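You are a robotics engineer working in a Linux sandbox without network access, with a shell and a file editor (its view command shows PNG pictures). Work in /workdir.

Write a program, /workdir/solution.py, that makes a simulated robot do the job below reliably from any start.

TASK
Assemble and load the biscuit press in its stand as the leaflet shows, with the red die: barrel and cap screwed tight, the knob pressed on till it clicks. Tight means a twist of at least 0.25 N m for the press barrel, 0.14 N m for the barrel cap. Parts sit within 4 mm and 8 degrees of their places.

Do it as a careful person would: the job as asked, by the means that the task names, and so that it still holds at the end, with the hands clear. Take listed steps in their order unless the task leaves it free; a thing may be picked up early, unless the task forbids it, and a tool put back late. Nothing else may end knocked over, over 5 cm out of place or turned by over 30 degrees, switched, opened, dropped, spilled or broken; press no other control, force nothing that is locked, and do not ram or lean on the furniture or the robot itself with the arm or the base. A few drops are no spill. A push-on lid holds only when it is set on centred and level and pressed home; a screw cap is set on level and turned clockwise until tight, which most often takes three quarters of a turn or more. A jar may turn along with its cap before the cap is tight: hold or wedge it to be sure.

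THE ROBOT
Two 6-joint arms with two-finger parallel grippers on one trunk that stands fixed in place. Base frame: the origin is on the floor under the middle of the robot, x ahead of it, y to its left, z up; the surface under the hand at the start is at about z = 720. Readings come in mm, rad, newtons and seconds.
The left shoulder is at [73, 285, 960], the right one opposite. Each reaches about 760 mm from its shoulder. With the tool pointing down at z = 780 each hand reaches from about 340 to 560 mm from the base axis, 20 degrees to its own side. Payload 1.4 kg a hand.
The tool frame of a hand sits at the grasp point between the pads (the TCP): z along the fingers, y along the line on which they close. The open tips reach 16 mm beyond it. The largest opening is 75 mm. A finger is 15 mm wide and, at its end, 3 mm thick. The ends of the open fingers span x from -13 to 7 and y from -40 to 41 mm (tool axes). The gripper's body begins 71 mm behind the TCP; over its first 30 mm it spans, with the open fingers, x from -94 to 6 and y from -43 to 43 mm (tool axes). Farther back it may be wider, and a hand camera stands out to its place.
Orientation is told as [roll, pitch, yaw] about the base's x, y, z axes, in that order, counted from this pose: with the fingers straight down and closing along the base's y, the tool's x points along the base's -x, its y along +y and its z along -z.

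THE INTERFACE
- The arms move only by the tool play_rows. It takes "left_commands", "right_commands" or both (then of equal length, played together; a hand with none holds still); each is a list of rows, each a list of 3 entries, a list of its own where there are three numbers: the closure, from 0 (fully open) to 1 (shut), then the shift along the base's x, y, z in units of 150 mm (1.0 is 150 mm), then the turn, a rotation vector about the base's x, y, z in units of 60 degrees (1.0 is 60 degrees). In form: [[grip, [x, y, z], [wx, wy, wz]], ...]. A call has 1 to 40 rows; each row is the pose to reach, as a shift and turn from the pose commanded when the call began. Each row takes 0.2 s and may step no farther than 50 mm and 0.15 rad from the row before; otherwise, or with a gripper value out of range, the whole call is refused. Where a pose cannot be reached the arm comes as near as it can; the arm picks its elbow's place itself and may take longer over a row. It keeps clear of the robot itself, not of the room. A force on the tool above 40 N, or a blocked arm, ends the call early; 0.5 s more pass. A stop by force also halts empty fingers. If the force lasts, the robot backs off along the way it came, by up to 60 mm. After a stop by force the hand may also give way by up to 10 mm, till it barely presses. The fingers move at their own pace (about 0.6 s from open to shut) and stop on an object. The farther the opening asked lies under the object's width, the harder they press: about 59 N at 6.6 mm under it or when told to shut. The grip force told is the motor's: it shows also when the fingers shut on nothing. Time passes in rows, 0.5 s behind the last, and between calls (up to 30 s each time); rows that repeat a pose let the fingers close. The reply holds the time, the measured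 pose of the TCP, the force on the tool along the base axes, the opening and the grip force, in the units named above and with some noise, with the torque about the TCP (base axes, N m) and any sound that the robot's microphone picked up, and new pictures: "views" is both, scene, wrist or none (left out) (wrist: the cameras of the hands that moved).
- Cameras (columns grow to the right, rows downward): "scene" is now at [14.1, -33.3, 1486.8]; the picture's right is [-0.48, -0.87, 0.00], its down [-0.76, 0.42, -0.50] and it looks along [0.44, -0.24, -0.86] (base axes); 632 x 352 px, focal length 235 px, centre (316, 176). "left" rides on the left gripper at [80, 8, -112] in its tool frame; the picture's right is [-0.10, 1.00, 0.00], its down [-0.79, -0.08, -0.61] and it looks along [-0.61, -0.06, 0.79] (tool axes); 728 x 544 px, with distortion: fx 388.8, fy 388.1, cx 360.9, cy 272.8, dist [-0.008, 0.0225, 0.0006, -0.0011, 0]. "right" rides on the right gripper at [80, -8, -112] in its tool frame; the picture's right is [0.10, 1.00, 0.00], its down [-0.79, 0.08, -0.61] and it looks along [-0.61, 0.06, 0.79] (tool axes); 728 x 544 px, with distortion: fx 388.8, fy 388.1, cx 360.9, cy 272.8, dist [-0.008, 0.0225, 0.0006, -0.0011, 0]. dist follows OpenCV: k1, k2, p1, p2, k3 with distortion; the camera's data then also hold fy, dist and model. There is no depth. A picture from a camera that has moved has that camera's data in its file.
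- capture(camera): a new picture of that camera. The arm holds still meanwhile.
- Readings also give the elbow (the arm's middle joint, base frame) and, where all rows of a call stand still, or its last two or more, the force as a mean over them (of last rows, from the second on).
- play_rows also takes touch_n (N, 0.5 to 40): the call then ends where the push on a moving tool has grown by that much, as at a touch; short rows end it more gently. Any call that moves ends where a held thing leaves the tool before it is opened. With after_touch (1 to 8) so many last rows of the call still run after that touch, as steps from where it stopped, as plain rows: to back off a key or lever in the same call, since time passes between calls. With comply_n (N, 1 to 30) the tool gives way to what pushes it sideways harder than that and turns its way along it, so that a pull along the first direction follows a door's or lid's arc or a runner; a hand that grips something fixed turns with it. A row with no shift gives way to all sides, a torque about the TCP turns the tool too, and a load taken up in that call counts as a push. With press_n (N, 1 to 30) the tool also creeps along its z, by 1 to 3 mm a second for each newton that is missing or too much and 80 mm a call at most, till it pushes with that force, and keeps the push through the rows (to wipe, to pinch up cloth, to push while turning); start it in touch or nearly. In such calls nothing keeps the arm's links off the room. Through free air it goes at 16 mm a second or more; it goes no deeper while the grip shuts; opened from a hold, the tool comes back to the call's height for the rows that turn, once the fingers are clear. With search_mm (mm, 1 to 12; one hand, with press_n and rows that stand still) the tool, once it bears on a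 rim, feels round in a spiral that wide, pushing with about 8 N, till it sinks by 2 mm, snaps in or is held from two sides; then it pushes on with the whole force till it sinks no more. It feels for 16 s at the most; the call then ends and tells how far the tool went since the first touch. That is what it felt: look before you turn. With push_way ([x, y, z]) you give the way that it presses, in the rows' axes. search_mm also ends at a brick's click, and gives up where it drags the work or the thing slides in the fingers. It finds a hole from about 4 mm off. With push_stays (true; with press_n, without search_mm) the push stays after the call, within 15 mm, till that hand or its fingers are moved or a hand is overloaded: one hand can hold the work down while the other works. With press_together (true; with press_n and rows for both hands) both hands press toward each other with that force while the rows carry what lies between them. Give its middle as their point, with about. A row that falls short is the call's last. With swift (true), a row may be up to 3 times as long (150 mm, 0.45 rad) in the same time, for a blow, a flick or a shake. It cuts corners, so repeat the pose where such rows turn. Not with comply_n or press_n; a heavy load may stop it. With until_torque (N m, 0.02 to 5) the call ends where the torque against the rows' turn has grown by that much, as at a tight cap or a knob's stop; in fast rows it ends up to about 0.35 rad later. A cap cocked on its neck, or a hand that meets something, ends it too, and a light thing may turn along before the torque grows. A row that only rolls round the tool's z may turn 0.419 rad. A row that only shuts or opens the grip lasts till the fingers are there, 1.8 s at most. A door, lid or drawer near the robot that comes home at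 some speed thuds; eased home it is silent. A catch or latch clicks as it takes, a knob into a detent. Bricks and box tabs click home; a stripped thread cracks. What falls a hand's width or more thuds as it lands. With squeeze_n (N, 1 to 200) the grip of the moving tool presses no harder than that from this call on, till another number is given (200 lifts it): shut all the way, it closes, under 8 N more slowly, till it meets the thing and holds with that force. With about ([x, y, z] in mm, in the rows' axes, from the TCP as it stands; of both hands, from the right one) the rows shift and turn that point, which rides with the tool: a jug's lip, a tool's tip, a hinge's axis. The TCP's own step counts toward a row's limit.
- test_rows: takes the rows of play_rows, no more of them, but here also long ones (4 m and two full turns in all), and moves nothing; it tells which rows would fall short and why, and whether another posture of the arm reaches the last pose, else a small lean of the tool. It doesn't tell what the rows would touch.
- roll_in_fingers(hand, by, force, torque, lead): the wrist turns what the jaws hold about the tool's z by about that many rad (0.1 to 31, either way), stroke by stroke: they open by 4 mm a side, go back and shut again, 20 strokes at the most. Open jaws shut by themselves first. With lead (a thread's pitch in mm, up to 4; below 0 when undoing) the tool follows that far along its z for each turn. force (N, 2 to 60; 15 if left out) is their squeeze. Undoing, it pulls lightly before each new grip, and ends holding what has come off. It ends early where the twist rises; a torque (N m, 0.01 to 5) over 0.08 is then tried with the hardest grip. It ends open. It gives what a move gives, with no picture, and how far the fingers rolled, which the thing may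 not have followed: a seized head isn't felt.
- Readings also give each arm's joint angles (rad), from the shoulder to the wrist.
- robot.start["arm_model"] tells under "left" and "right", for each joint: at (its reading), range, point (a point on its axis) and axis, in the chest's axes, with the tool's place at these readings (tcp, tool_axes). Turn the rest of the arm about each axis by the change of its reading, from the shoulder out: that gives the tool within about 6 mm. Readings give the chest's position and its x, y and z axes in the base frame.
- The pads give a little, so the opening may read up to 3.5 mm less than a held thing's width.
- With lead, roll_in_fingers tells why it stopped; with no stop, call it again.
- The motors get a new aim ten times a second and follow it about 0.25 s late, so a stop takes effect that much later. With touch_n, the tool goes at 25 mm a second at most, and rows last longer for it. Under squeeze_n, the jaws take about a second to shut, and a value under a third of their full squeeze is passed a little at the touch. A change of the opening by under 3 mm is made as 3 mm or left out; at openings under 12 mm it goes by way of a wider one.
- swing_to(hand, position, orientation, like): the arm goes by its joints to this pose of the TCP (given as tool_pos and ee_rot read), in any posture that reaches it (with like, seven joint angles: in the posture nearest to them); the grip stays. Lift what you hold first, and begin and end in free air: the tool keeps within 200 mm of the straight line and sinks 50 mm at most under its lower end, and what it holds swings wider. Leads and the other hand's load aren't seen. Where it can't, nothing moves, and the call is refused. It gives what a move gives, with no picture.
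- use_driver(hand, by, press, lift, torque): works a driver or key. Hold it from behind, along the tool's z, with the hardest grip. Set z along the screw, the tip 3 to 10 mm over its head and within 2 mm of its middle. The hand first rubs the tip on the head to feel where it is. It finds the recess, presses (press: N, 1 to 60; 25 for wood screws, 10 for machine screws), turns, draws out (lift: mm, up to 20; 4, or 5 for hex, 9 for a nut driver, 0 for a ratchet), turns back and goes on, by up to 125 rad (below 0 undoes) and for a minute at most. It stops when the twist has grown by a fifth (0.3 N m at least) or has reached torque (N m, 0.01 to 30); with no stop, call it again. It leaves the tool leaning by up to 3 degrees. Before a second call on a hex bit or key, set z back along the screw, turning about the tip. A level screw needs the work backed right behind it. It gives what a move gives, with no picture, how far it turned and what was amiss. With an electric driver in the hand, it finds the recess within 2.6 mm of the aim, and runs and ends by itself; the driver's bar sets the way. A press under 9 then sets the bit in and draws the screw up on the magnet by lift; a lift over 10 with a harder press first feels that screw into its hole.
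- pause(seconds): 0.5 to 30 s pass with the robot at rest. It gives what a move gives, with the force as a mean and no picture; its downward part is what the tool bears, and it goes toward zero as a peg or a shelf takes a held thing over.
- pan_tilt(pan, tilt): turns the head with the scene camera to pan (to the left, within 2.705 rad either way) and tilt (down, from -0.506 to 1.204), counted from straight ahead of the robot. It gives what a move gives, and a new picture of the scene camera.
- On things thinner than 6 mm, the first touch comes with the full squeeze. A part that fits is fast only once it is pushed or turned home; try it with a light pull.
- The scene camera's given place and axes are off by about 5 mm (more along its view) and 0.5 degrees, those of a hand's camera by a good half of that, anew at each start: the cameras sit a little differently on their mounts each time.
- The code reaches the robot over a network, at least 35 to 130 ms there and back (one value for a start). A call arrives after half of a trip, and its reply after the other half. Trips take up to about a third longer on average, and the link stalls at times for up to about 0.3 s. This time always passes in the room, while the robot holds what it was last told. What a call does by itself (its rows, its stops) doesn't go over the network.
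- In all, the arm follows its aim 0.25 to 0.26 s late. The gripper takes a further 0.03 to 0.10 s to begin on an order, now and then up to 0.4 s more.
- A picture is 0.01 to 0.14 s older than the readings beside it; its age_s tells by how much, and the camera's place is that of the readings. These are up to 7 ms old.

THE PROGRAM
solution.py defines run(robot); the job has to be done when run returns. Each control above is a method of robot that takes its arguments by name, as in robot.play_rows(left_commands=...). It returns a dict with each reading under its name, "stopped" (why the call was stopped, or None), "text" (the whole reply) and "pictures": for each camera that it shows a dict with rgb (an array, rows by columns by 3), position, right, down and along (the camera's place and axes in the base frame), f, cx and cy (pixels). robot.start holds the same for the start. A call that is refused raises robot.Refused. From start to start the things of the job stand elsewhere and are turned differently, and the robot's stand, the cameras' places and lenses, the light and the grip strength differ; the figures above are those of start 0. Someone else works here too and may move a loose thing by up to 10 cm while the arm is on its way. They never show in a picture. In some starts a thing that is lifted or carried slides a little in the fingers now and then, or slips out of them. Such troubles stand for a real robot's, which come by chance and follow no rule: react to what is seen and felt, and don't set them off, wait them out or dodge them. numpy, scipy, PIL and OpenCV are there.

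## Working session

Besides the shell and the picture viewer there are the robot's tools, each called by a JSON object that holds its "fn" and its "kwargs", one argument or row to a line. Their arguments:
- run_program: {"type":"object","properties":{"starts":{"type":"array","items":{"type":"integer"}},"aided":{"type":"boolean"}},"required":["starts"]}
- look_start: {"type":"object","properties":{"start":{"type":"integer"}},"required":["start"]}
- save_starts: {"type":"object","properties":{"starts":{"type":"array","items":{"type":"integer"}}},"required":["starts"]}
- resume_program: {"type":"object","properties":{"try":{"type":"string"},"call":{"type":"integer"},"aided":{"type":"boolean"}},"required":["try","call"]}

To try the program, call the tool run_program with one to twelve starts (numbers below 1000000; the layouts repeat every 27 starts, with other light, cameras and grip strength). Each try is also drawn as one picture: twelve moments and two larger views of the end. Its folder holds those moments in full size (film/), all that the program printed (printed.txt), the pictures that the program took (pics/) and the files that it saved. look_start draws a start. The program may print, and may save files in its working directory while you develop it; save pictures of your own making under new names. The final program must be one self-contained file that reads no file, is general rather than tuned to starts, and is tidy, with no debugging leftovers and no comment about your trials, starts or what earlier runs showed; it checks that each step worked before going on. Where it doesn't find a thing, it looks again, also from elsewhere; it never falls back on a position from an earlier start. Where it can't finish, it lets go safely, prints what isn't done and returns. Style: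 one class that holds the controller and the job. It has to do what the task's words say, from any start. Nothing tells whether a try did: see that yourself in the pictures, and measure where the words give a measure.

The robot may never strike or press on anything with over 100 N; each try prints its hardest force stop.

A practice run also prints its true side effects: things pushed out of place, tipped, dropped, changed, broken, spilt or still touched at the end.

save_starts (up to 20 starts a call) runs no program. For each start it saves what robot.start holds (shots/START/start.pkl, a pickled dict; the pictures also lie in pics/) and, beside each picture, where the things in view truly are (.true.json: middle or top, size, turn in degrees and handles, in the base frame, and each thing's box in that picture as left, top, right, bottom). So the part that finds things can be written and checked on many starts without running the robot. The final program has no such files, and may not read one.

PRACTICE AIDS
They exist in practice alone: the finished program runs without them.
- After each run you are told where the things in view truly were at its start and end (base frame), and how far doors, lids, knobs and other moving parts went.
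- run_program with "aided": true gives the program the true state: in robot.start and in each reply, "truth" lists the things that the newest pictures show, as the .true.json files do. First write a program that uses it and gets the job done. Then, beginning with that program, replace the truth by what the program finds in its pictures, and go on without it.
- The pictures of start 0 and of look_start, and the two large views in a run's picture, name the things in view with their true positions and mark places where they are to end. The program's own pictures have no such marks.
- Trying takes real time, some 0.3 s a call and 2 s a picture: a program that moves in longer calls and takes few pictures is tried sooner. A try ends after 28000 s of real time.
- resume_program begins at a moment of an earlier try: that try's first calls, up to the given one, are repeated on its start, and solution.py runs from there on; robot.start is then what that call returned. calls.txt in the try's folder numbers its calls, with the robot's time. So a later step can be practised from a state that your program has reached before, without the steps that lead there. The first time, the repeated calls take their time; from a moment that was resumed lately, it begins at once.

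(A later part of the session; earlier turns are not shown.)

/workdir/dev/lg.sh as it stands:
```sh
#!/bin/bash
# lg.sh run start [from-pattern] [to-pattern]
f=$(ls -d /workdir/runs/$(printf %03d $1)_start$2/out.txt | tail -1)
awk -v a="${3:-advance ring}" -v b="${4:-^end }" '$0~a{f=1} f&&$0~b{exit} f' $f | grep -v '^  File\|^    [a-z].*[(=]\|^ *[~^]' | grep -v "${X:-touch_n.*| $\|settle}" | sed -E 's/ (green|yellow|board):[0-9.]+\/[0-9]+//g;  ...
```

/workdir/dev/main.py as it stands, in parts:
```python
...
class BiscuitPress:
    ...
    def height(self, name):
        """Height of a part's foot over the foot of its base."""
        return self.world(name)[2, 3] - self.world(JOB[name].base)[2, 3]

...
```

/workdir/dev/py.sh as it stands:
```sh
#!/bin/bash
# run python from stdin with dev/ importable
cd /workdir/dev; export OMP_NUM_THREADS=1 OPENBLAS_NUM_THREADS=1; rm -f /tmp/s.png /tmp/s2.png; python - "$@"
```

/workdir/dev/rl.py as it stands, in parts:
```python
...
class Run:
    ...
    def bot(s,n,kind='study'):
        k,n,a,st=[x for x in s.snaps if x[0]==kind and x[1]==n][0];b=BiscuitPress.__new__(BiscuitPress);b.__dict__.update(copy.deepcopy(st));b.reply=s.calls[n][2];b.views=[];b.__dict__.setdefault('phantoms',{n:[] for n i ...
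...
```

```bash
cd /workdir/dev; ./py.sh <<'E'
from rl import *
r=Run(50,27)
for k,n,a,st in r.snaps:
    if k in('studied',) and 630<n<1100:
        b,_=r.bot(n,'studied');T={x['name']:x for x in r.calls[n][2].get('truth',[])}
        if 'plunger' not in b.frames or b.parents['plunger']!='stand': print(n,'noplunger');continue
        b0,_=r.bot(n,'study')
        s=b.slots['plunger']
        print(n,a[0][0],'h %.1f->%.1f'%(b0.height('plunger'),b.height('plunger')),'sd %.1f'%np.sqrt(b.cov[s,s][2,2]),'true',T['plunger']['centre'][2]-792 if 'plunger' in T else None, end=' | ' if a[0]=='left' else '\n')
E
cd ..; W=170 dev/lg.sh 50 27 "#649 " "#668 "; for f in runs/0[345]*/out.txt; do echo -n "$(grep -ac ' shift_plunger' $f) "; done
```

```text
631 r h 72.1->72.1 sd 0.3 true 70.0
633 r h 72.1->72.1 sd 0.3 true 70.0
636 l h 72.1->72.1 sd 0.4 true 70.0 | 639 l h 72.1->72.1 sd 0.5 true 70.0 | 643 l h 72.1->72.1 sd 0.5 true 70.0 | 651 r h 72.1->72.1 sd 0.5 true 70.0
667 r h 87.6->92.5 sd 1.0 true 85.0
670 l h 92.5->92.5 sd 1.1 true 85.0 | 674 l h 92.5->92.5 sd 1.1 true 85.0 | 677 l h 92.5->92.5 sd 1.1 true 85.0 | 685 r h 92.5->92.3 sd 1.0 true 85.0
700 r h 86.5->90.7 sd 1.0 true 79.0
703 l h 90.7->90.6 sd 1.1 true 79.0 | 707 l h 90.6->90.7 sd 1.1 true 79.0 | 710 l h 90.7->90.7 sd 1.1 true 79.0 | 716 r h 90.7->90.6 sd 1.0 true 79.0
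733 r h 83.9->73.7 sd 1.0 true 73.0
736 l h 73.7->73.6 sd 0.7 true 73.0 | 740 l h 73.6->73.5 sd 0.8 true 73.0 | 743 l h 73.5->73.6 sd 0.8 true 73.0 | 751 r h 73.6->73.3 sd 0.7 true 73.0
768 r h 86.5->92.5 sd 1.0 true 86.0
771 l h 92.5->92.4 sd 1.1 true 86.0 | 775 l h 92.4->92.4 sd 1.1 true 86.0 | 779 l h 92.4->92.4 sd 1.1 true 86.0 | 787 r h 92.4->92.3 sd 1.0 true 86.0
802 r h 85.9->90.7 sd 1.0 true 80.0
805 l h 90.7->90.7 sd 1.1 true 80.0 | 809 l h 90.7->90.7 sd 1.1 true 80.0 | 812 l h 90.7->90.7 sd 1.1 true 80.0 | 818 r h 90.7->90.6 sd 1.1 true 80.0
831 r h 87.8->77.9 sd 1.0 true 77.0
834 l h 77.9->77.7 sd 0.8 true 77.0 | 838 l h 77.7->77.6 sd 0.9 true 77.0 | 841 l h 77.6->77.7 sd 0.9 true 77.0 | 847 r h 77.7->77.4 sd 0.7 true 77.0
863 r h 87.0->91.8 sd 1.0 true 86.0
866 l h 91.8->91.7 sd 1.1 true 86.0 | 870 l h 91.7->91.7 sd 1.1 true 86.0 | 873 l h 91.7->91.7 sd 1.1 true 86.0 | 879 r h 91.7->91.6 sd 1.0 true 86.0
896 r h 87.1->90.4 sd 1.0 true 82.0
899 l h 90.4->90.4 sd 1.1 true 82.0 | 903 l h 90.4->90.4 sd 1.1 true 82.0 | 906 l h 90.4->90.4 sd 1.1 true 82.0 | 911 r h 90.4->90.2 sd 1.1 true 82.0
925 r h 87.7->91.1 sd 1.0 true 80.0
928 l h 91.1->91.1 sd 1.1 true 80.0 | 932 l h 91.1->91.1 sd 1.1 true 80.0 | 935 l h 91.1->91.1 sd 1.1 true 80.0 | 941 r h 91.1->90.9 sd 1.1 true 80.0
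958 r h 85.6->75.4 sd 1.0 true 75.0
961 l h 75.4->75.1 sd 0.8 true 75.0 | 965 l h 75.1->75.1 sd 0.9 true 75.0 | 968 l h 75.1->75.0 sd 0.9 true 75.0 | 974 r h 75.0->74.8 sd 0.7 true 75.0
990 r h 86.2->91.2 sd 1.0 true 85.0
993 l h 91.2->91.1 sd 1.0 true 85.0 | 997 l h 91.1->91.0 sd 1.1 true 85.0 | 1000 l h 91.0->91.0 sd 1.1 true 85.0 | 1005 r h 91.0->90.9 sd 1.0 true 85.0
1022 r h 87.1->90.5 sd 1.0 true 82.0
1025 l h 90.5->90.5 sd 1.0 true 82.0 | 1029 l h 90.5->90.5 sd 1.1 true 82.0 | 1032 l h 90.5->90.5 sd 1.1 true 82.0 | 1037 r h 90.5->90.2 sd 1.1 true 82.0
1051 r h 87.2->90.6 sd 1.0 true 79.0
1054 l h 90.6->90.7 sd 1.0 true 79.0 | 1058 l h 90.7->90.6 sd 1.1 true 79.0 | 1061 l h 90.6->90.6 sd 1.1 true 79.0 | 1066 r h 90.6->90.5 sd 1.0 true 79.0
1082 r h 86.9->89.5 sd 1.0 true 76.0
1084 r h 89.5->89.5 sd 1.0 true 76.0
1087 r h 89.5->89.9 sd 0.5 true 76.0
1089 r h 89.9->89.8 sd 0.5 true 76.0
1092 l h 89.8->89.9 sd 0.4 true 76.0 | 1094 l h 89.9->89.9 sd 0.4 true 76.0 | 1096 l h 89.9->89.9 sd 0.4 true 76.0 | 1099 r h 89.9->89.9 sd 0.4 true 76.0
      #649 bear 6.0 0.00 F [-0.3, 0.4, 6.5] M [-0.09, 0.08, -0.03] off [-1.8  0.5 -1.5] [ 0.3  1.1 -0.1] z 871.9 dyaw -0.20  st[443 -84 744 y-93 t0] kn[440 62 748 y-93 t9
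#649 t1536 brace left R{cost=1.17} -> None 43.9s
   #651 look right stand:0.75/0 cap:0.86/4 barrel:0.72/0 ring:0.86/0 plunger:0.56/1
   #654 right 1 {'squeeze_n': 40} F [0.7, 0.5, -0.1] M [0.02, -0.02, -0.03] w 9.0 38.8 | 
      #657 bear -1.5 0.00 F [-0.3, -0.1, -4.2] M [0.04, -0.05, 0.0] off [ 0.5  0.3 -4.3] [-0.1  0.3 -0. ] z 904.6 dyaw 0.01  st[443 -84 744 y-93 t0] kn[440 62 748 y-93 t9
      #658 bear -3.0 0.00 F [1.6, 0.5, -2.3] M [-0.03, -0.03, 0.02] off [ 0.2  0.1 -2.5] [ 0.1 -0.   0. ] z 906.3 dyaw 0.02  st[443 -84 744 y-93 t0] kn[440 62 748 y-93 t9
      #659 bear -4.5 0.00 F [1.1, 0.1, -3.6] M [-0.06, 0.0, 0.02] off [0.6 0.2 1.1] [ 0.1 -0.  -0.1] z 909.9 dyaw -0.09  st[443 -84 744 y-93 t0] kn[440 62 748 y-93 t90] p
#666 t1570 check_seat right plunger 87.59
   #667 look right stand:0.66/0 knob:0.72/1 cap:0.69/1 barrel:0.68/0 plunger:0.70/1
#667 t1570 advance knob
#667 t1570 shift_plunger
#667 t1570 plan_shift plunger -> (right,[ 5.1 -0.  62.9]<158,R{cost=1.18}) 1.4s
   #670 look left cap:0.71/3 barrel:0.81/1 plunger:0.64/0
   #674 look left cap:0.79/1 barrel:0.83/1 plunger:0.74/1
   #677 look left cap:0.89/3 barrel:0.76/0
      #683 bear 6.0 0.00 F [-0.5, 1.3, 6.4] M [-0.06, 0.01, 0.01] off [-2.5  0.6 -1.3] [ 0.3  0.8 -0.3] z 872.2 dyaw -0.37  st[443 -84 744 y-93 t0] kn[440 62 748 y-93 t90
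#683 t1606 brace left R{cost=1.18} -> None 29.5s
   #685 look right stand:0.75/0 cap:0.81/1 barrel:0.71/0 ring:0.86/0 plunger:0.74/0
   #688 right 1 {'squeeze_n': 40} F [0.9, 0.2, 0.0] M [-0.01, 0.02, 0.06] w 8.8 39.7 | 
      #691 bear 1.5 0.00 F [-0.1, 0.2, 1.6] M [-0.02, 0.02, -0.06] off [ 0.2 -0.4  1.3] [-0.  -0.1 -0. ] z 910.9 dyaw 0.05  st[443 -84 744 y-93 t0] kn[440 62 748 y-93 t90
      #692 bear 3.0 0.00 F [1.1, 0.0, 2.2] M [0.0, 0.02, -0.01] off [ 0.1 -0.3  0. ] [-0.1 -0.1 -0.1] z 909.6 dyaw -0.03  st[443 -84 744 y-93 t0] kn[440 62 748 y-93 t90] 
#699 t1637 check_seat right plunger 86.54
   #700 look right stand:0.71/1 knob:0.70/0 cap:0.72/0 barrel:0.68/0 plunger:0.66/1
#700 t1638 advance knob
#700 t1638 shift_plunger
#700 t1638 plan_shift plunger -> (right,[ 5.1 -0.  62.9]<158,R{cost=1.19}) 1.4s
   #703 look left cap:0.76/3 barrel:0.82/1 plunger:0.60/1
   #707 look left cap:0.78/0 barrel:0.90/1 plunger:0.79/0
   #710 look left cap:0.88/1 barrel:0.70/0
      #714 bear 6.0 0.00 F [0.0, 0.0, 6.0] M [-0.06, 0.02, 0.01] off [-2.1  0.7 -1.6] [ 0.4  1.  -0.2] z 871.8 dyaw -0.21  st[443 -84 744 y-93 t0] kn[440 62 748 y-93 t90]
#714 t1669 brace left R{cost=1.19} -> None 27.4s
   #716 look right stand:0.72/0 cap:0.78/1 barrel:0.71/1 ring:0.83/0 plunger:0.55/1
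   #720 right 1 {'squeeze_n': 40} F [-1.5, -0.6, -0.4] M [0.01, 0.03, 0.02] w 8.8 40.3 | 
      #723 bear 1.5 0.00 F [1.0, 0.1, 3.9] M [0.04, 0.02, 0.0] off [-0.3 -0.3  2.5] [ 0.1 -0.3 -0. ] z 912.1 dyaw -0.07  st[443 -84 744 y-93 t0] kn[440 62 748 y-93 t90] p
      #724 bear 3.0 0.00 F [-0.5, -0.3, 2.7] M [0.04, 0.04, 0.01] off [-0.1 -0.5  1.3] [-0.1 -0.1 -0. ] z 910.9 dyaw -0.03  st[443 -84 744 y-93 t0] kn[440 62 748 y-93 t90
      #725 bear 4.5 0.00 F [0.7, 1.2, 3.1] M [0.01, 0.03, 0.0] off [ 0.2 -0.7 -2.6] [-0.2  0.1  0.1] z 907.0 dyaw 0.10  st[443 -84 744 y-93 t0] kn[440 62 748 y-93 t90] pl
#732 t1705 check_seat right plunger 83.89
   #733 look right stand:0.67/1 knob:0.67/0 cap:0.68/0 barrel:0.76/0 plunger:0.73/5
#733 t1705 advance knob
#733 t1705 shift_plunger
#733 t1705 plan_shift plunger -> (right,[ 5.1 -0.  62.9]<158,R{cost=1.18}) 1.2s
   #736 look left cap:0.66/2 barrel:0.89/0 plunger:0.88/1
   #740 look left cap:0.78/2 barrel:0.86/0 plunger:0.85/0
   #743 look left cap:0.87/5 barrel:0.69/0
      #749 bear 6.0 0.00 F [-0.4, -0.3, 6.1] M [-0.08, 0.02, -0.02] off [-1.9 -0.1 -1.3] [ 0.2  0.4 -0.3] z 872.2 dyaw -0.15  st[443 -84 744 y-93 t0] kn[440 62 748 y-93 t
#749 t1741 brace left R{cost=1.18} -> None 29.0s
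   #751 look right stand:0.76/1 cap:0.86/1 barrel:0.74/0 ring:0.81/0 plunger:0.78/1
   #755 right 1 {'squeeze_n': 40} F [-1.0, 0.5, 0.0] M [0.01, 0.0, 0.04] w 9.0 39.3 | 
      #758 bear -1.5 0.00 F [-1.0, 0.0, -2.8] M [0.01, -0.03, -0.04] off [ 0.5 -0.1 -4.6] [-0.1  0.3  0. ] z 905.5 dyaw 0.00  st[443 -84 744 y-93 t0] kn[440 62 748 y-93 t
      #759 bear -3.0 0.00 F [0.4, -0.2, -4.2] M [0.02, -0.04, 0.03] off [ 0.4  0.3 -2.6] [-0.1  0.2 -0.1] z 907.5 dyaw -0.08  st[443 -84 744 y-93 t0] kn[440 62 748 y-93 t
      #760 bear -4.5 0.00 F [0.6, -0.3, -3.4] M [-0.04, 0.0, -0.03] off [ 0.1  0.5 -0. ] [ 0.1 -0.   0.1] z 910.1 dyaw 0.11  st[443 -84 744 y-93 t0] kn[440 62 748 y-93 t9
#767 t1777 check_seat right plunger 86.49
   #768 look right stand:0.66/0 knob:0.62/0 cap:0.70/0 barrel:0.73/0 plunger:0.65/2
#768 t1777 advance knob
#768 t1777 shift_plunger
#768 t1777 plan_shift plunger -> (right,[ 5.1 -0.  62.9]<158,R{cost=1.20}) 1.3s
   #771 look left cap:0.73/2 barrel:0.86/1 plunger:0.66/1
   #775 look left cap:0.78/0 barrel:0.89/1 plunger:0.83/0
   #779 look left cap:0.92/1 barrel:0.78/0
      #785 bear 6.0 0.00 F [-0.7, 1.5, 6.6] M [-0.08, 0.01, -0.01] off [-2.2  0.2 -1.2] [ 0.3  1.1 -0.2] z 872.3 dyaw -0.37  st[443 -84 744 y-93 t0] kn[440 62 748 y-93 t9
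#785 t1816 brace left R{cost=1.20} -> None 32.1s
   #787 look right stand:0.75/1 cap:0.85/0 barrel:0.73/0 ring:0.88/0 plunger:0.69/1
   #790 right 1 {'squeeze_n': 40} F [0.0, 0.9, 0.4] M [-0.01, 0.0, 0.01] w 8.8 40.6 | 
      #793 bear 1.5 0.00 F [0.4, -0.4, 1.6] M [-0.03, -0.01, 0.02] off [-0.1 -0.1  1.6] [ 0.1 -0.1 -0. ] z 910.6 dyaw 0.04  st[443 -84 744 y-93 t0] kn[440 62 748 y-93 t90
      #794 bear 3.0 0.00 F [0.5, 0.3, 3.5] M [0.01, 0.02, 0.01] off [ 0.  -0.4 -0.6] [ 0.  0. -0.] z 908.4 dyaw 0.00  st[443 -84 744 y-93 t0] kn[440 62 748 y-93 t90] pl[4
#801 t1847 check_seat right plunger 85.89
   #802 look right stand:0.65/0 knob:0.68/0 cap:0.70/0 barrel:0.68/0 plunger:0.64/1
#802 t1848 advance knob
#802 t1848 shift_plunger
#802 t1848 plan_shift plunger -> (right,[ 5.1 -0.  62.9]<158,R{cost=1.19}) 1.4s
   #805 look left cap:0.71/2 barrel:0.93/1 plunger:0.63/1
   #809 look left cap:0.76/0 barrel:0.76/0 plunger:0.86/0
   #812 look left cap:0.92/0 barrel:0.73/0
      #816 bear 6.0 0.00 F [-2.1, 0.7, 5.8] M [-0.09, -0.01, 0.01] off [-1.9  0.5 -1.4] [ 0.4  1.  -0.1] z 872.1 dyaw 0.09  st[443 -84 744 y-93 t0] kn[440 62 748 y-93 t90
#816 t1879 brace left R{cost=1.19} -> None 26.5s
   #818 look right stand:0.74/0 cap:0.78/0 barrel:0.70/0 ring:0.91/0 plunger:0.64/2
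   #821 right 1 {'squeeze_n': 40} F [0.5, -0.6, 0.3] M [0.02, 0.0, 0.02] w 8.8 40.4 | 
#830 t1907 check_seat right plunger 87.76
   #831 look right stand:0.64/0 knob:0.60/0 cap:0.70/0 barrel:0.70/0 plunger:0.71/5
#831 t1908 advance knob
#831 t1908 shift_plunger
#831 t1908 plan_shift plunger -> (right,[ 5.1 -0.  62.9]<158,R{cost=1.20}) 1.5s
   #834 look left cap:0.74/2 barrel:0.88/0 plunger:0.84/1
   #838 look left cap:0.76/1 barrel:0.88/0 plunger:0.83/0
   #841 look left cap:0.89/5 barrel:0.80/0
      #845 bear 6.0 0.00 F [0.1, 0.0, 6.4] M [-0.08, 0.05, -0.03] off [-2.4  0.3 -1.1] [ 0.2  1.  -0.2] z 872.4 dyaw -0.18  st[443 -84 744 y-93 t0] kn[440 62 748 y-93 t90
#845 t1939 brace left R{cost=1.20} -> None 26.4s
   #847 look right stand:0.75/1 cap:0.85/1 barrel:0.66/0 ring:0.82/0 plunger:0.78/2
   #850 right 1 {'squeeze_n': 40} F [1.1, -0.3, 0.2] M [0.01, -0.01, -0.01] w 9.0 38.8 | 
      #853 bear -1.5 0.00 F [0.8, 1.3, -2.8] M [0.02, -0.02, -0.02] off [ 0.3  0.3 -4.2] [-0.1  0.3  0. ] z 903.9 dyaw 0.03  st[443 -84 744 y-93 t0] kn[440 62 748 y-93 t9
      #854 bear -3.0 0.00 F [-1.0, -0.6, -3.8] M [0.03, -0.01, 0.03] off [ 0.5  0.5 -3.2] [-0.   0.3  0.1] z 904.9 dyaw 0.02  st[443 -84 744 y-93 t0] kn[440 62 748 y-93 t
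      #855 bear -4.5 0.00 F [1.2, 0.2, -4.2] M [-0.05, 0.0, 0.01] off [0.2 0.1 0.5] [ 0.2 -0.  -0. ] z 908.6 dyaw -0.07  st[443 -84 744 y-93 t0] kn[440 62 748 y-93 t90] p
#862 t1972 check_seat right plunger 86.97
   #863 look right stand:0.65/0 knob:0.68/0 cap:0.70/1 barrel:0.76/0 plunger:0.72/1
#863 t1973 advance knob
#863 t1973 shift_plunger
#863 t1973 plan_shift plunger -> (right,[ 5.1 -0.  62.9]<158,R{cost=1.21}) 1.5s
   #866 look left cap:0.66/3 barrel:0.83/1 plunger:0.65/1
   #870 look left cap:0.75/0 barrel:0.90/0 plunger:0.78/0
   #873 look left cap:0.84/3 barrel:0.69/0
      #877 bear 6.0 0.00 F [0.1, 0.5, 6.1] M [-0.05, 0.04, -0.02] off [-2.4  0.6 -1. ] [ 0.5  1.  -0.1] z 872.5 dyaw -0.07  st[443 -84 744 y-93 t0] kn[440 62 748 y-93 t90
#877 t2004 brace left R{cost=1.21} -> None 26.7s
   #879 look right stand:0.73/0 cap:0.84/0 barrel:0.66/0 ring:0.81/0 plunger:0.65/1
   #884 right 1 {'squeeze_n': 40} F [-1.7, -0.5, 0.5] M [-0.02, -0.05, -0.01] w 8.8 39.8 | 
      #887 bear 1.5 0.00 F [-0.7, -0.7, 1.1] M [0.03, 0.0, 0.03] off [-0.6  0.1  1.8] [ 0.1 -0.3 -0. ] z 910.7 dyaw 0.02  st[443 -84 744 y-93 t0] kn[440 62 748 y-93 t90] 
      #888 bear 3.0 0.00 F [0.1, -0.7, 3.0] M [0.05, 0.0, -0.02] off [-0.3 -0.3  0.6] [-0.  -0.2 -0.1] z 909.5 dyaw -0.04  st[443 -84 744 y-93 t0] kn[440 62 748 y-93 t90]
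#895 t2040 check_seat right plunger 87.13
   #896 look right stand:0.69/1 knob:0.66/0 cap:0.70/0 barrel:0.66/0 plunger:0.53/1
#896 t2041 advance knob
#896 t2041 shift_plunger
#896 t2041 plan_shift plunger -> (right,[ 5.1 -0.  62.9]<158,R{cost=1.20}) 1.4s
   #899 look left cap:0.80/1 barrel:0.82/1 plunger:0.70/0
   #903 look left cap:0.84/0 barrel:0.91/0 plunger:0.87/0
   #906 look left cap:0.88/0 barrel:0.76/0
      #909 bear 6.0 0.00 F [-0.5, 0.5, 5.9] M [-0.08, 0.01, -0.01] off [-1.3  0.2 -1.8] [ 0.2  0.6 -0.2] z 871.7 dyaw -0.21  st[443 -84 744 y-93 t0] kn[440 62 748 y-93 t9
#909 t2070 brace left R{cost=1.20} -> None 24.0s
   #911 look right stand:0.78/0 cap:0.83/1 barrel:0.66/0 ring:0.76/0 plunger:0.68/1
   #914 right 1 {'squeeze_n': 40} F [0.6, -0.2, 0.6] M [-0.01, 0.04, 0.0] w 8.8 40.3 | 
      #917 bear 1.5 0.00 F [-0.8, -0.9, 1.2] M [0.0, -0.03, -0.01] off [-0.2 -0.3  1.2] [ 0.1 -0.2  0. ] z 909.4 dyaw -0.07  st[443 -84 744 y-93 t0] kn[440 62 748 y-93 t9
#924 t2099 check_seat right plunger 87.74
   #925 look right stand:0.68/0 knob:0.65/0 cap:0.70/0 barrel:0.67/0 plunger:0.54/1
#925 t2100 advance knob
#925 t2100 shift_plunger
#925 t2100 plan_shift plunger -> (right,[ 5.1 -0.  62.9]<158,R{cost=1.20}) 1.2s
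   #928 look left cap:0.82/2 barrel:0.88/1 plunger:0.60/1
   #932 look left cap:0.76/0 barrel:0.89/0 plunger:0.79/0
   #935 look left cap:0.91/1 barrel:0.74/0
      #939 bear 6.0 0.00 F [0.1, -0.2, 6.8] M [-0.1, 0.04, -0.01] off [-1.8  0.2 -1.4] [ 0.5  0.8 -0.2] z 872.1 dyaw -0.23  st[443 -84 744 y-93 t0] kn[440 62 748 y-93 t90
#939 t2131 brace left R{cost=1.20} -> None 25.7s
   #941 look right stand:0.79/1 cap:0.85/0 barrel:0.70/0 ring:0.88/0 plunger:0.56/1
   #946 right 1 {'squeeze_n': 40} F [-1.7, -0.8, -0.1] M [0.05, -0.02, 0.02] w 8.8 40.7 | 
      #949 bear 1.5 0.00 F [0.5, 0.1, 1.6] M [-0.01, 0.01, 0.0] off [ 0.3 -0.3  1.5] [-0.1 -0.2 -0.1] z 909.3 dyaw 0.02  st[443 -84 744 y-93 t0] kn[440 62 748 y-93 t90] p
      #950 bear 3.0 0.00 F [3.2, 1.0, 2.5] M [0.02, 0.06, -0.02] off [ 0.2 -0.1 -0.9] [-0.1 -0.  -0. ] z 906.9 dyaw 0.05  st[443 -84 744 y-93 t0] kn[440 62 748 y-93 t90] 
#957 t2166 check_seat right plunger 85.55
   #958 look right stand:0.66/1 knob:0.69/0 cap:0.73/0 barrel:0.72/0 plunger:0.84/6
#958 t2167 advance knob
#958 t2167 shift_plunger
#958 t2167 plan_shift plunger -> (right,[ 5.1 -0.  62.9]<158,R{cost=1.20}) 1.4s
   #961 look left cap:0.73/1 barrel:0.93/1 plunger:0.82/1
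   #965 look left cap:0.73/1 barrel:0.88/0 plunger:0.91/0
   #968 look left cap:0.87/1 barrel:0.74/0
      #972 bear 6.0 0.00 F [0.2, -0.8, 6.9] M [-0.04, 0.06, -0.02] off [-1.3  0.4 -1.4] [ 0.4  1.2 -0. ] z 872.1 dyaw 0.11  st[443 -84 744 y-93 t0] kn[440 62 748 y-93 t90
#972 t2198 brace left R{cost=1.20} -> None 26.1s
   #974 look right stand:0.77/0 cap:0.88/1 barrel:0.71/0 ring:0.89/0 plunger:0.54/1
   #977 right 1 {'squeeze_n': 40} F [-0.2, -0.2, 0.5] M [0.02, 0.03, -0.04] w 9.0 38.4 | 
< truncated lines 180-205 >
... 0.03, -0.03] off [-2.5  0.7 -1.1] [ 0.2  0.9 -0.3] z 872.4 dyaw -0.26  st[443 -84 744 y-93 t0] kn[440 62 748 y-93 t
#1035 t2326 brace left R{cost=1.20} -> None 22.3s
   #1037 look right stand:0.78/0 cap:0.83/0 barrel:0.68/0 ring:0.70/0 plunger:0.60/1
   #1040 right 1 {'squeeze_n': 40} F [-5.6, -1.6, -0.2] M [-0.01, -0.06, -0.06] w 8.8 41.6 | 
      #1043 bear 1.5 0.00 F [-0.8, -0.4, 1.5] M [-0.01, 0.01, 0.0] off [-0.2 -0.7  0.7] [-0.  -0.2 -0. ] z 910.1 dyaw 0.00  st[443 -84 744 y-93 t0] kn[440 62 748 y-93 t90
#1050 t2355 check_seat right plunger 87.21
   #1051 look right stand:0.71/1 knob:0.67/0 cap:0.71/0 barrel:0.68/0 plunger:0.57/1
#1051 t2356 advance knob
#1051 t2356 shift_plunger
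#1051 t2356 plan_shift plunger -> (right,[ 5.1 -0.  62.9]<158,R{cost=1.20}) 1.3s
   #1054 look left cap:0.71/1 barrel:0.87/0 plunger:0.48/0
   #1058 look left cap:0.74/0 barrel:0.87/0 plunger:0.78/2
   #1061 look left cap:0.86/3 barrel:0.78/0
      #1064 bear 6.0 0.00 F [-1.3, 0.1, 6.5] M [-0.09, 0.01, 0.03] off [-2.1  0.7 -1.6] [ 0.2  0.8 -0.5] z 872.0 dyaw -0.62  st[443 -84 744 y-93 t0] kn[440 62 748 y-93 t9
#1064 t2384 brace left R{cost=1.20} -> None 22.5s
   #1066 look right stand:0.76/0 cap:0.82/1 barrel:0.68/0 ring:0.74/0 plunger:0.60/1
   #1070 right 1 {'squeeze_n': 40} F [0.1, 0.1, 0.2] M [-0.02, -0.01, 0.0] w 8.5 41.2 | 
      #1073 bear 1.5 0.00 F [-0.9, -0.5, 1.9] M [0.02, -0.03, -0.03] off [ 0.1 -0.1  2.6] [ 0.  -0.1 -0. ] z 911.4 dyaw 0.05  st[443 -84 744 y-93 t0] kn[440 62 748 y-93 t
      #1074 bear 3.0 0.00 F [1.1, 1.2, 3.2] M [-0.01, -0.02, -0.01] off [ 0.1 -0.2  0.4] [-0. -0.  0.] z 909.3 dyaw 0.05  st[443 -84 744 y-93 t0] kn[440 62 748 y-93 t90] 
#1081 t2418 check_seat right plunger 86.93
   #1082 look right stand:0.63/1 knob:0.69/0 cap:0.74/0 barrel:0.71/0 plunger:0.61/1
#1082 t2419 advance knob
#1082 t2419 plan knob -> R{hand=right cost=7.84 spots=()} 5.6s
   PLAN knob lean 92 g 53 to [] kn[440 62 748 y-93 t90]
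#1082 t2419 pick knob R{hand=right cost=7.84 spots=()}
   #1084 look right stand:0.55/6 !knob:0.31/2 barrel:0.79/1 ring:0.83/1
#1084 t2432 advance knob
#1084 t2432 locate knob
   #1087 look right stand:0.78/1 cap:0.85/1 barrel:0.80/0 ring:0.74/0 plunger:0.59/0
   #1089 look right stand:0.69/1 cap:0.74/1 barrel:0.76/0 ring:0.71/1 plunger:0.56/0
#1089 t2444 find knob 2 views 0.55 -> False 3.9s
   #1092 look left stand:0.77/2 cap:0.93/4 barrel:0.79/1 ring:0.66/0 plunger:0.57/0
   #1094 look left stand:0.85/2 barrel:0.70/0 ring:0.66/0
   #1096 look left stand:0.91/1 cap:0.90/1 barrel:0.74/1 ring:0.71/1
   #1099 look right stand:0.76/3 cap:0.79/2 barrel:0.71/0 ring:0.74/1 plunger:0.40/0
   #1101 look right stand:0.85/1 cap:0.86/1 barrel:0.70/0 ring:0.68/1 plunger:0.42/0
   #1103 look right stand:0.79/1 ring:0.74/0
#1103 t2473 find knob 8 views 0.45 -> True 9.9s
#1103 t2473 shift_plunger
#1103 t2473 plan_shift plunger -> (right,[ 5.1 -0.  62.9]<158,R{cost=1.21}) 1.3s
   #1106 look left cap:0.69/1 barrel:0.88/0 plunger:0.55/0
   #1110 look left cap:0.77/1 barrel:0.88/0 plunger:0.72/0
   #1113 look left cap:0.87/1 barrel:0.72/0
      #1116 bear 6.0 0.00 F [-0.1, 0.8, 6.7] M [-0.05, 0.02, -0.01] off [-1.6 -0.1 -1.6] [ 0.2  0.6 -0.3] z 871.9 dyaw -0.31  st[443 -84 744 y-93 t0] kn[440 62 748 y-93 t
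#1116 t2508 brace left R{cost=1.21} -> None 25.8s
   #1118 look right stand:0.76/0 cap:0.87/0 barrel:0.66/0 ring:0.84/0 plunger:0.60/2
   #1122 right 1 {'squeeze_n': 40} F [-0.4, -1.2, -0.9] M [-0.01, -0.03, 0.02] w 8.5 40.9 | 
      #1125 bear 1.5 0.00 F [-0.3, -1.0, 1.7] M [-0.02, 0.04, 0.01] off [-0.2 -0.5  1.5] [ 0.  -0.2  0. ] z 910.8 dyaw 0.03  st[443 -84 744 y-93 t0] kn[440 62 748 y-93 t9
      #1126 bear 3.0 0.00 F [0.3, 0.6, 3.1] M [0.01, 0.01, 0.03] off [-0.2 -0.5 -0.1] [-0.1 -0.2 -0. ] z 909.1 dyaw -0.05  st[443 -84 744 y-93 t0] kn[440 62 748 y-93 t90]
#1133 t2542 check_seat right plunger 86.39
   #1134 look right stand:0.70/0 knob:0.66/1 cap:0.71/0 barrel:0.72/0 plunger:0.85/8
#1134 t2543 advance knob
#1134 t2543 shift_plunger
#1134 t2543 plan_shift plunger -> (right,[ 5.1 -0.  62.9]<158,R{cost=1.20}) 1.3s
   #1137 look left cap:0.76/0 barrel:0.92/1 plunger:0.81/1
   #1141 look left cap:0.79/1 barrel:0.85/0 plunger:0.86/0
   #1145 look left cap:0.88/1 barrel:0.74/0
      #1148 bear 6.0 0.00 F [0.7, 0.0, 6.0] M [-0.08, 0.05, 0.0] off [-2.3 -0.  -1.5] [ 0.4  0.9 -0.2] z 872.1 dyaw -0.29  st[443 -84 744 y-93 t0] kn[440 62 748 y-93 t90]
#1148 t2574 brace left R{cost=1.20} -> None 26.7s
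   #1150 look right stand:0.73/0 cap:0.89/1 barrel:0.69/0 ring:0.82/0 plunger:0.68/2
   #1153 right 1 {'squeeze_n': 40} F [0.6, 0.6, 1.3] M [0.01, 0.04, 0.03] w 8.8 39.3 | 
      #1156 bear -1.5 0.00 F [-1.4, 0.0, -4.5] M [0.04, -0.03, -0.01] off [-0.3  0.6 -4.7] [-0.1  0.3  0.2] z 904.1 dyaw 0.14  st[443 -84 744 y-93 t0] kn[440 62 748 y-93 
      #1157 bear -3.0 0.00 F [-0.8, -0.3, -3.9] M [0.0, -0.03, 0.0] off [ 0.2  0.6 -2.5] [0.  0.2 0.1] z 906.3 dyaw -0.09  st[443 -84 744 y-93 t0] kn[440 62 748 y-93 t90]
      #1158 bear -4.5 0.00 F [-0.6, -0.2, -3.8] M [-0.04, -0.03, 0.03] off [0.3 0.6 0.2] [0.1 0.1 0.1] z 909.1 dyaw 0.01  st[443 -84 744 y-93 t0] kn[440 62 748 y-93 t90] 
#1165 t2608 check_seat right plunger 86.74
   #1166 look right stand:0.66/0 knob:0.64/0 cap:0.73/0 barrel:0.74/0 plunger:0.67/1
#1166 t2608 advance knob
#1166 t2608 shift_plunger
#1166 t2608 plan_shift plunger -> (right,[ 5.1 -0.  62.9]<158,R{cost=1.20}) 1.4s
   #1169 look left cap:0.75/1 barrel:0.87/0 plunger:0.67/0
   #1173 look left cap:0.80/3 barrel:0.93/0 plunger:0.86/0
   #1176 look left cap:0.91/0 barrel:0.71/0
      #1179 bear 6.0 0.00 F [-0.1, 0.1, 6.4] M [-0.07, 0.04, -0.05] off [-1.4  0.1 -1.2] [ 0.5  1.  -0.1] z 872.3 dyaw 0.03  st[443 -84 744 y-93 t0] kn[440 62 748 y-93 t9
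#1179 t2638 brace left R{cost=1.20} -> None 25.1s
   #1181 look right stand:0.72/0 cap:0.81/1 barrel:0.73/0 ring:0.84/0 plunger:0.64/2
   #1186 right 1 {'squeeze_n': 40} F [0.3, 0.5, 0.6] M [0.02, 0.03, 0.0] w 8.8 40.8 | 
      #1189 bear 1.5 0.00 F [-1.6, -0.6, 1.8] M [0.03, -0.02, 0.01] off [-0.1 -0.6  1.9] [ 0.1 -0.2 -0.2] z 911.4 dyaw -0.10  st[443 -84 744 y-93 t0] kn[440 62 748 y-93 t
      #1190 bear 3.0 0.00 F [-0.4, -0.2, 3.2] M [-0.02, 0.01, 0.0] off [ 0.2 -0.3  0.7] [-0. -0.  0.] z 910.2 dyaw 0.19  st[443 -84 744 y-93 t0] kn[440 62 748 y-93 t90] p
#1197 t2673 check_seat right plunger 87.15
   #1198 look right stand:0.68/0 knob:0.65/0 cap:0.69/0 barrel:0.68/0 plunger:0.65/1
#1198 t2674 advance knob
#1198 t2674 shift_plunger
#1198 t2674 plan_shift plunger -> (right,[ 5.1 -0.  62.9]<158,R{cost=1.20}) 1.1s
   #1201 look left cap:0.77/1 barrel:0.89/0 plunger:0.65/1
   #1205 look left cap:0.75/1 barrel:0.82/0 plunger:0.76/0
   #1209 look left cap:0.89/1 barrel:0.75/0
      #1215 bear 6.0 0.00 F [1.3, -0.3, 5.0] M [-0.09, 0.05, -0.04] off [-2.3  0.6 -1.4] [0.3 1.1 0.1] z 872.1 dyaw 0.15  st[443 -84 744 y-93 t0] kn[440 62 748 y-93 t90] 
#1215 t2712 brace left R{cost=1.20} -> None 29.4s
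   #1217 look right stand:0.75/0 cap:0.81/1 barrel:0.68/0 ring:0.87/0 plunger:0.60/2
   #1222 right 1 {'squeeze_n': 40} F [-1.3, -1.4, -0.5] M [-0.01, -0.03, 0.04] w 8.5 42.0 | 
      #1225 bear 1.5 0.00 F [0.0, -0.1, 2.1] M [0.01, 0.0, 0.0] off [ 0.3 -0.4  0.7] [ 0.1 -0.2 -0. ] z 908.6 dyaw -0.06  st[443 -84 744 y-93 t0] kn[440 62 748 y-93 t90] 
#1232 t2746 check_seat right plunger 87.20
   #1233 look right stand:0.71/1 knob:0.64/0 cap:0.72/0 barrel:0.72/0 plunger:0.66/1
#1233 t2746 advance knob
#1233 t2746 shift_plunger
#1233 t2746 plan_shift plunger -> (right,[ 5.1 -0.  62.9]<158,R{cost=1.20}) 1.3s
   #1236 look left cap:0.72/1 barrel:0.88/1 plunger:0.61/1
   #1240 look left cap:0.80/0 barrel:0.92/0 plunger:0.77/0
   #1244 look left cap:0.87/1 barrel:0.67/0
      #1247 bear 6.0 0.00 F [-0.2, -0.4, 5.8] M [-0.06, 0.04, 0.03] off [-1.4  0.6 -1.3] [ 0.3  0.8 -0.1] z 872.2 dyaw -0.14  st[443 -84 744 y-93 t0] kn[440 62 748 y-93 t
#1247 t2778 brace left R{cost=1.20} -> None 23.3s
   #1249 look right stand:0.77/1 knob:0.78/0 cap:0.82/0 barrel:0.77/0 ring:0.70/0 plunger:0.53/2
   #1252 right 1 {'squeeze_n': 40} F [0.6, 0.6, 0.4] M [0.01, -0.04, -0.03] w 8.5 41.1 | 
      #1255 bear 1.5 0.00 F [-1.4, -0.5, 1.5] M [-0.02, 0.03, 0.01] off [ 0.2 -0.2  2.4] [ 0.1 -0.3 -0. ] z 909.3 dyaw -0.06  st[443 -84 744 y-93 t0] kn[440 62 748 y-93 t
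      #1256 bear 3.0 0.00 F [0.3, 0.1, 2.3] M [0.04, 0.04, -0.03] off [ 0.3 -0.2  0.3] [-0.  -0.2  0.1] z 907.3 dyaw 0.09  st[443 -84 744 y-93 t0] kn[440 62 748 y-93 t90]
#1263 t2809 check_seat right plunger 86.84
   #1264 look right stand:0.66/0 knob:0.72/0 cap:0.72/0 barrel:0.70/0 plunger:0.81/5
#1264 t2810 advance knob
#1264 t2810 shift_plunger
#1264 t2810 plan_shift plunger -> (right,[ 5.1 -0.  62.9]<158,R{cost=1.21}) 1.3s
   #1267 look left cap:0.72/1 barrel:0.91/0 plunger:0.83/1
   #1271 look left cap:0.75/1 barrel:0.81/0 plunger:0.86/0
   #1274 look left cap:0.90/1 barrel:0.66/0
      #1278 bear 6.0 0.00 F [0.6, 0.1, 6.3] M [-0.05, 0.01, -0.01] off [-2.7  0.  -1.4] [ 0.4  1.  -0.3] z 872.1 dyaw -0.46  st[443 -84 744 y-93 t0] kn[440 62 748 y-93 t9
#1278 t2841 brace left R{cost=1.21} -> None 23.9s
   #1280 look right stand:0.75/1 cap:0.82/0 barrel:0.67/0 ring:0.84/0 plunger:0.71/2
   #1284 right 1 {'squeeze_n': 40} F [-0.3, -0.1, 0.8] M [0.0, 0.03, 0.02] w 8.8 39.9 | 
      #1287 bear -1.5 0.00 F [0.5, -1.4, -3.0] M [0.04, -0.01, 0.04] off [ 0.1  0.6 -3. ] [-0.1  0.2  0.1] z 905.6 dyaw -0.05  st[443 -84 744 y-93 t0] kn[440 62 748 y-93 
      #1288 bear -3.0 0.00 F [0.8, 0.2, -3.1] M [0.02, 0.03, 0.01] off [ 0.   0.1 -2.3] [ 0.1 -0.   0.1] z 906.3 dyaw -0.04  st[443 -84 744 y-93 t0] kn[440 62 748 y-93 t9
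      #1289 bear -4.5 0.00 F [0.6, 0.4, -2.3] M [-0.02, 0.04, 0.0] off [-0.   0.1  1.5] [ 0.2 -0.1  0.1] z 910.1 dyaw -0.00  st[443 -84 744 y-93 t0] kn[440 62 748 y-93 t9
#1296 t2876 check_seat right plunger 88.00
   #1297 look right stand:0.69/0 knob:0.70/0 cap:0.71/0 barrel:0.70/0 plunger:0.82/0
#1297 t2877 advance knob
#1297 t2877 plan knob -> R{hand=right cost=7.99 spots=([ 365.1 -222.7  730. ]<0)} 5.2s
   PLAN knob lean 91 g -45 to [0] kn[440 62 748 y-93 t90]
#1297 t2877 pick knob R{hand=right cost=7.99 spots=([ 365.1 -222.7  730. ]<0)}
   #1299 look right stand:0.62/1 knob:0.77/6 cap:0.62/0 barrel:0.67/1 ring:0.80/0 plunger:0.75/1
   #1301 look right stand:0.76/5 knob:0.92/2 barrel:0.76/1 ring:0.61/1
   #1303 look right stand:0.72/6 knob:0.94/1 cap:0.65/0 barrel:0.79/0 ring:0.65/3
   #1306 right 1 {'squeeze_n': 60} F [0.3, -0.3, -0.7] M [0.0, -0.02, 0.0] w 35.0 58.0 | 
   #1309 look right stand:0.66/2 knob:0.75/3 cap:0.64/1 barrel:0.71/1 ring:0.74/1
#1309 t2904 set_down right knob ([ 365.1 -222.7  730. ]<0)
   #1311 right 17 {} F [1.7, -0.9, -0.4] M [0.0, 0.08, 0.0] w 0.0 44.0 | heard: thud STOP row 7 (right hand): the held thing left the tool
   #1311 STOP STOP row 7 (right hand): the held thing left the tool | follow < travel < set_down < fetch < advance < advance < persist < body < run < _run_code < _run_mod
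#1311 t2915 recover STOP row 7 (right hand): the held thing left the tool
#1314 t2920 advance knob
#1314 t2920 locate knob
   #1317 look right stand:0.92/1 cap:0.68/0 barrel:0.80/0 ring:0.76/1
   #1319 look right stand:0.71/1 cap:0.61/2 barrel:0.75/0 ring:0.69/2 plunger:0.84/1
#1319 t2932 find knob 2 views 0.55 -> True 4.3s
#1319 t2932 plan knob -> R{hand=right cost=5.59 spots=()} 5.5s
   PLAN knob lean 71 g 30 to [] kn[373 -246 746 y147 t69]
#1319 t2932 pick knob R{hand=right cost=5.59 spots=()}
   #1321 look right knob:0.84/0
   #1323 look right knob:0.83/1
   #1325 look right !stand:0.12/0 knob:0.84/2
   #1328 right 1 {'squeeze_n': 60} F [0.8, -0.5, -0.8] M [0.0, -0.03, 0.02] w 35.2 58.9 | 
   #1331 look right stand:0.67/3 knob:0.86/1
#1331 t2963 advance knob
#1331 t2963 insert right knob
   #1334 look left cap:0.65/3 barrel:0.86/1 plunger:0.88/0
   #1338 look left cap:0.84/2 barrel:0.86/0 plunger:0.94/0
   #1341 look left cap:0.89/7 barrel:0.87/1 plunger:0.75/1
      #1346 bear 1.5 0.00 F [0.0, 0.3, 2.4] M [-0.01, -0.02, 0.03] off [-0.7 -0.1  0.2] [-0.   0.4 -0. ] z 873.8 dyaw -0.05  st[443 -84 744 y-93 t0] kn[272 -375 986 y-111
#1346 t2999 brace left R{cost=1.09} -> None 45.1s
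   #1347 left 1 {'squeeze_n': 60} F [-0.9, -0.1, 1.4] M [-0.03, -0.02, 0.04] w 8.5 58.9 | 
   #1350 look right knob:0.67/2 cap:0.69/0 plunger:0.72/1
   #1353 look right stand:0.87/1 knob:0.69/0 cap:0.64/2 barrel:0.76/1 ring:0.90/0 plunger:0.85/0
      #1356 bear 3.0 0.00 F [-0.3, -0.4, 0.4] M [0.03, -0.04, -0.01] off [-0.4 -0.6 -4.5] [-0.2  0.4  0.1] z 933.2 dyaw 0.02  st[443 -84 744 y-93 t0] kn[443 -84 918 y-66 
#1356 t3018 enter right knob 4.97 66.30 -> True 14.5s
      #1357 bear 4.0 0.00 F [0.2, 0.4, 2.5] M [-0.02, -0.06, 0.01] off [ 0.4 -0.2 -1.9] [-0.2  0.2 -0.2] z 931.2 dyaw -0.16  st[443 -84 744 y-93 t0] kn[443 -84 916 y-66 t
      #1359 bear 6.5 0.00 F [-0.2, 0.0, 4.3] M [0.0, -0.06, 0.01] off [-0.3 -0.2 -0.6] [-0.   0.1  0.1] z 930.6 dyaw 0.12  st[443 -84 744 y-93 t0] kn[443 -84 916 y-66 t1]
      #1361 bear 9.0 0.00 F [1.2, -0.2, 7.8] M [-0.02, -0.05, 0.0] off [-0.1 -0.2 -0.6] [-0.1 -0.1 -0. ] z 930.0 dyaw -0.01  st[443 -84 744 y-93 t0] kn[443 -84 916 y-66 t
      #1363 bear 11.5 0.00 F [-0.5, 0.9, 10.2] M [0.02, -0.09, -0.06] off [ 0.  -0.3 -0.4] [-0.   0.1 -0. ] z 929.6 dyaw -0.03  st[443 -84 744 y-93 t0] kn[443 -84 916 y-6
      #1365 bear 14.0 0.00 F [-1.2, -0.3, 11.6] M [0.02, -0.1, -0.02] off [-0.3 -0.3 -0.6] [-0.1  0.1  0.1] z 929.0 dyaw 0.09  st[443 -84 744 y-93 t0] kn[444 -84 915 y-66
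   #1367 heard: snap
      #1367 bear 16.5 0.00 F [-2.2, -1.2, 14.9] M [0.08, -0.2, 0.01] off [-0.5 -0.4 -1.6] [-0.2  0.2 -0.1] z 927.4 dyaw -0.07 snap st[443 -84 744 y-93 t0] kn[444 -84 914 
      #1368 bear 0.0 0.00 F [-1.7, 0.1, 0.8] M [0.07, -0.14, 0.0] off [1.9 2.1 2.9] [ 0.5 -0.5 -0. ] z 930.3 dyaw -0.01  st[443 -84 744 y-93 t0] kn[444 -84 915 y-66 t1] p
#1373 t3042 click_on right -> True 50.1s
#1376 t3045 check_seat right knob 54 4.97
   #1377 look right stand:0.85/1 knob:0.78/1 cap:0.75/0 barrel:0.75/0
#1377 t3046 advance knob
   in_place knob True xy [0.3 0.3] h 54.0 lean 0.5 st[443 -84 744 y-93 t0] kn[443 -84 898 y-66 t0] pl[443 -84 862 y149 t0]
#1377 t3046 withdraw
end board None [458.1 -74.6 724.6]<0 [458.1 -74.6 730. ]<0
end stand board [438.  -74.3 744.3]<0 [  0.1 -20.1   0.3]<0
end green die board [468.8 190.  734.4]<0 [-264.8    5.1    0.4]<0
end yellow die board [548.4 163.4 734.1]<0 [-239.9   85.2    0.1]<0
end die stand [437.3 -74.8 751.3]<0 [ 0.5 -0.8 17. ]<0
end knob stand [438.7 -74.8 898.1]<0 [  0.8  -0.  153.6]<0
end dough stand [438.1 -75.  793.7]<0 [ 0.5 -0.2 28.6]<0
end cap stand [438.4 -74.3 857.3]<0 [  0.2  -0.1 117.5]<0
end barrel stand [438.4 -74.3 809.3]<0 [ 0.1  0.4 29.2]<0
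end ring stand [438.2 -74.3 758.5]<0 [ 0.   0.1 16. ]<0
end plunger stand [438.6 -75.  863.1]<0 [ 1.  -0.  99.6]<0
1 1 1 1 1 0 1 0 1 1 1 1 1 1 0 1 1 1 1 1 1 30 1 1 1 1 1 1 1 1 1 1 4 1 0 0 0 0 0 0 0 3 1 1 1 1 1 1 1 0 0 0 0 0 0 0 0 0 0 0 0 0 0 0 0 0 0 0 20 0 1 0 2 
```

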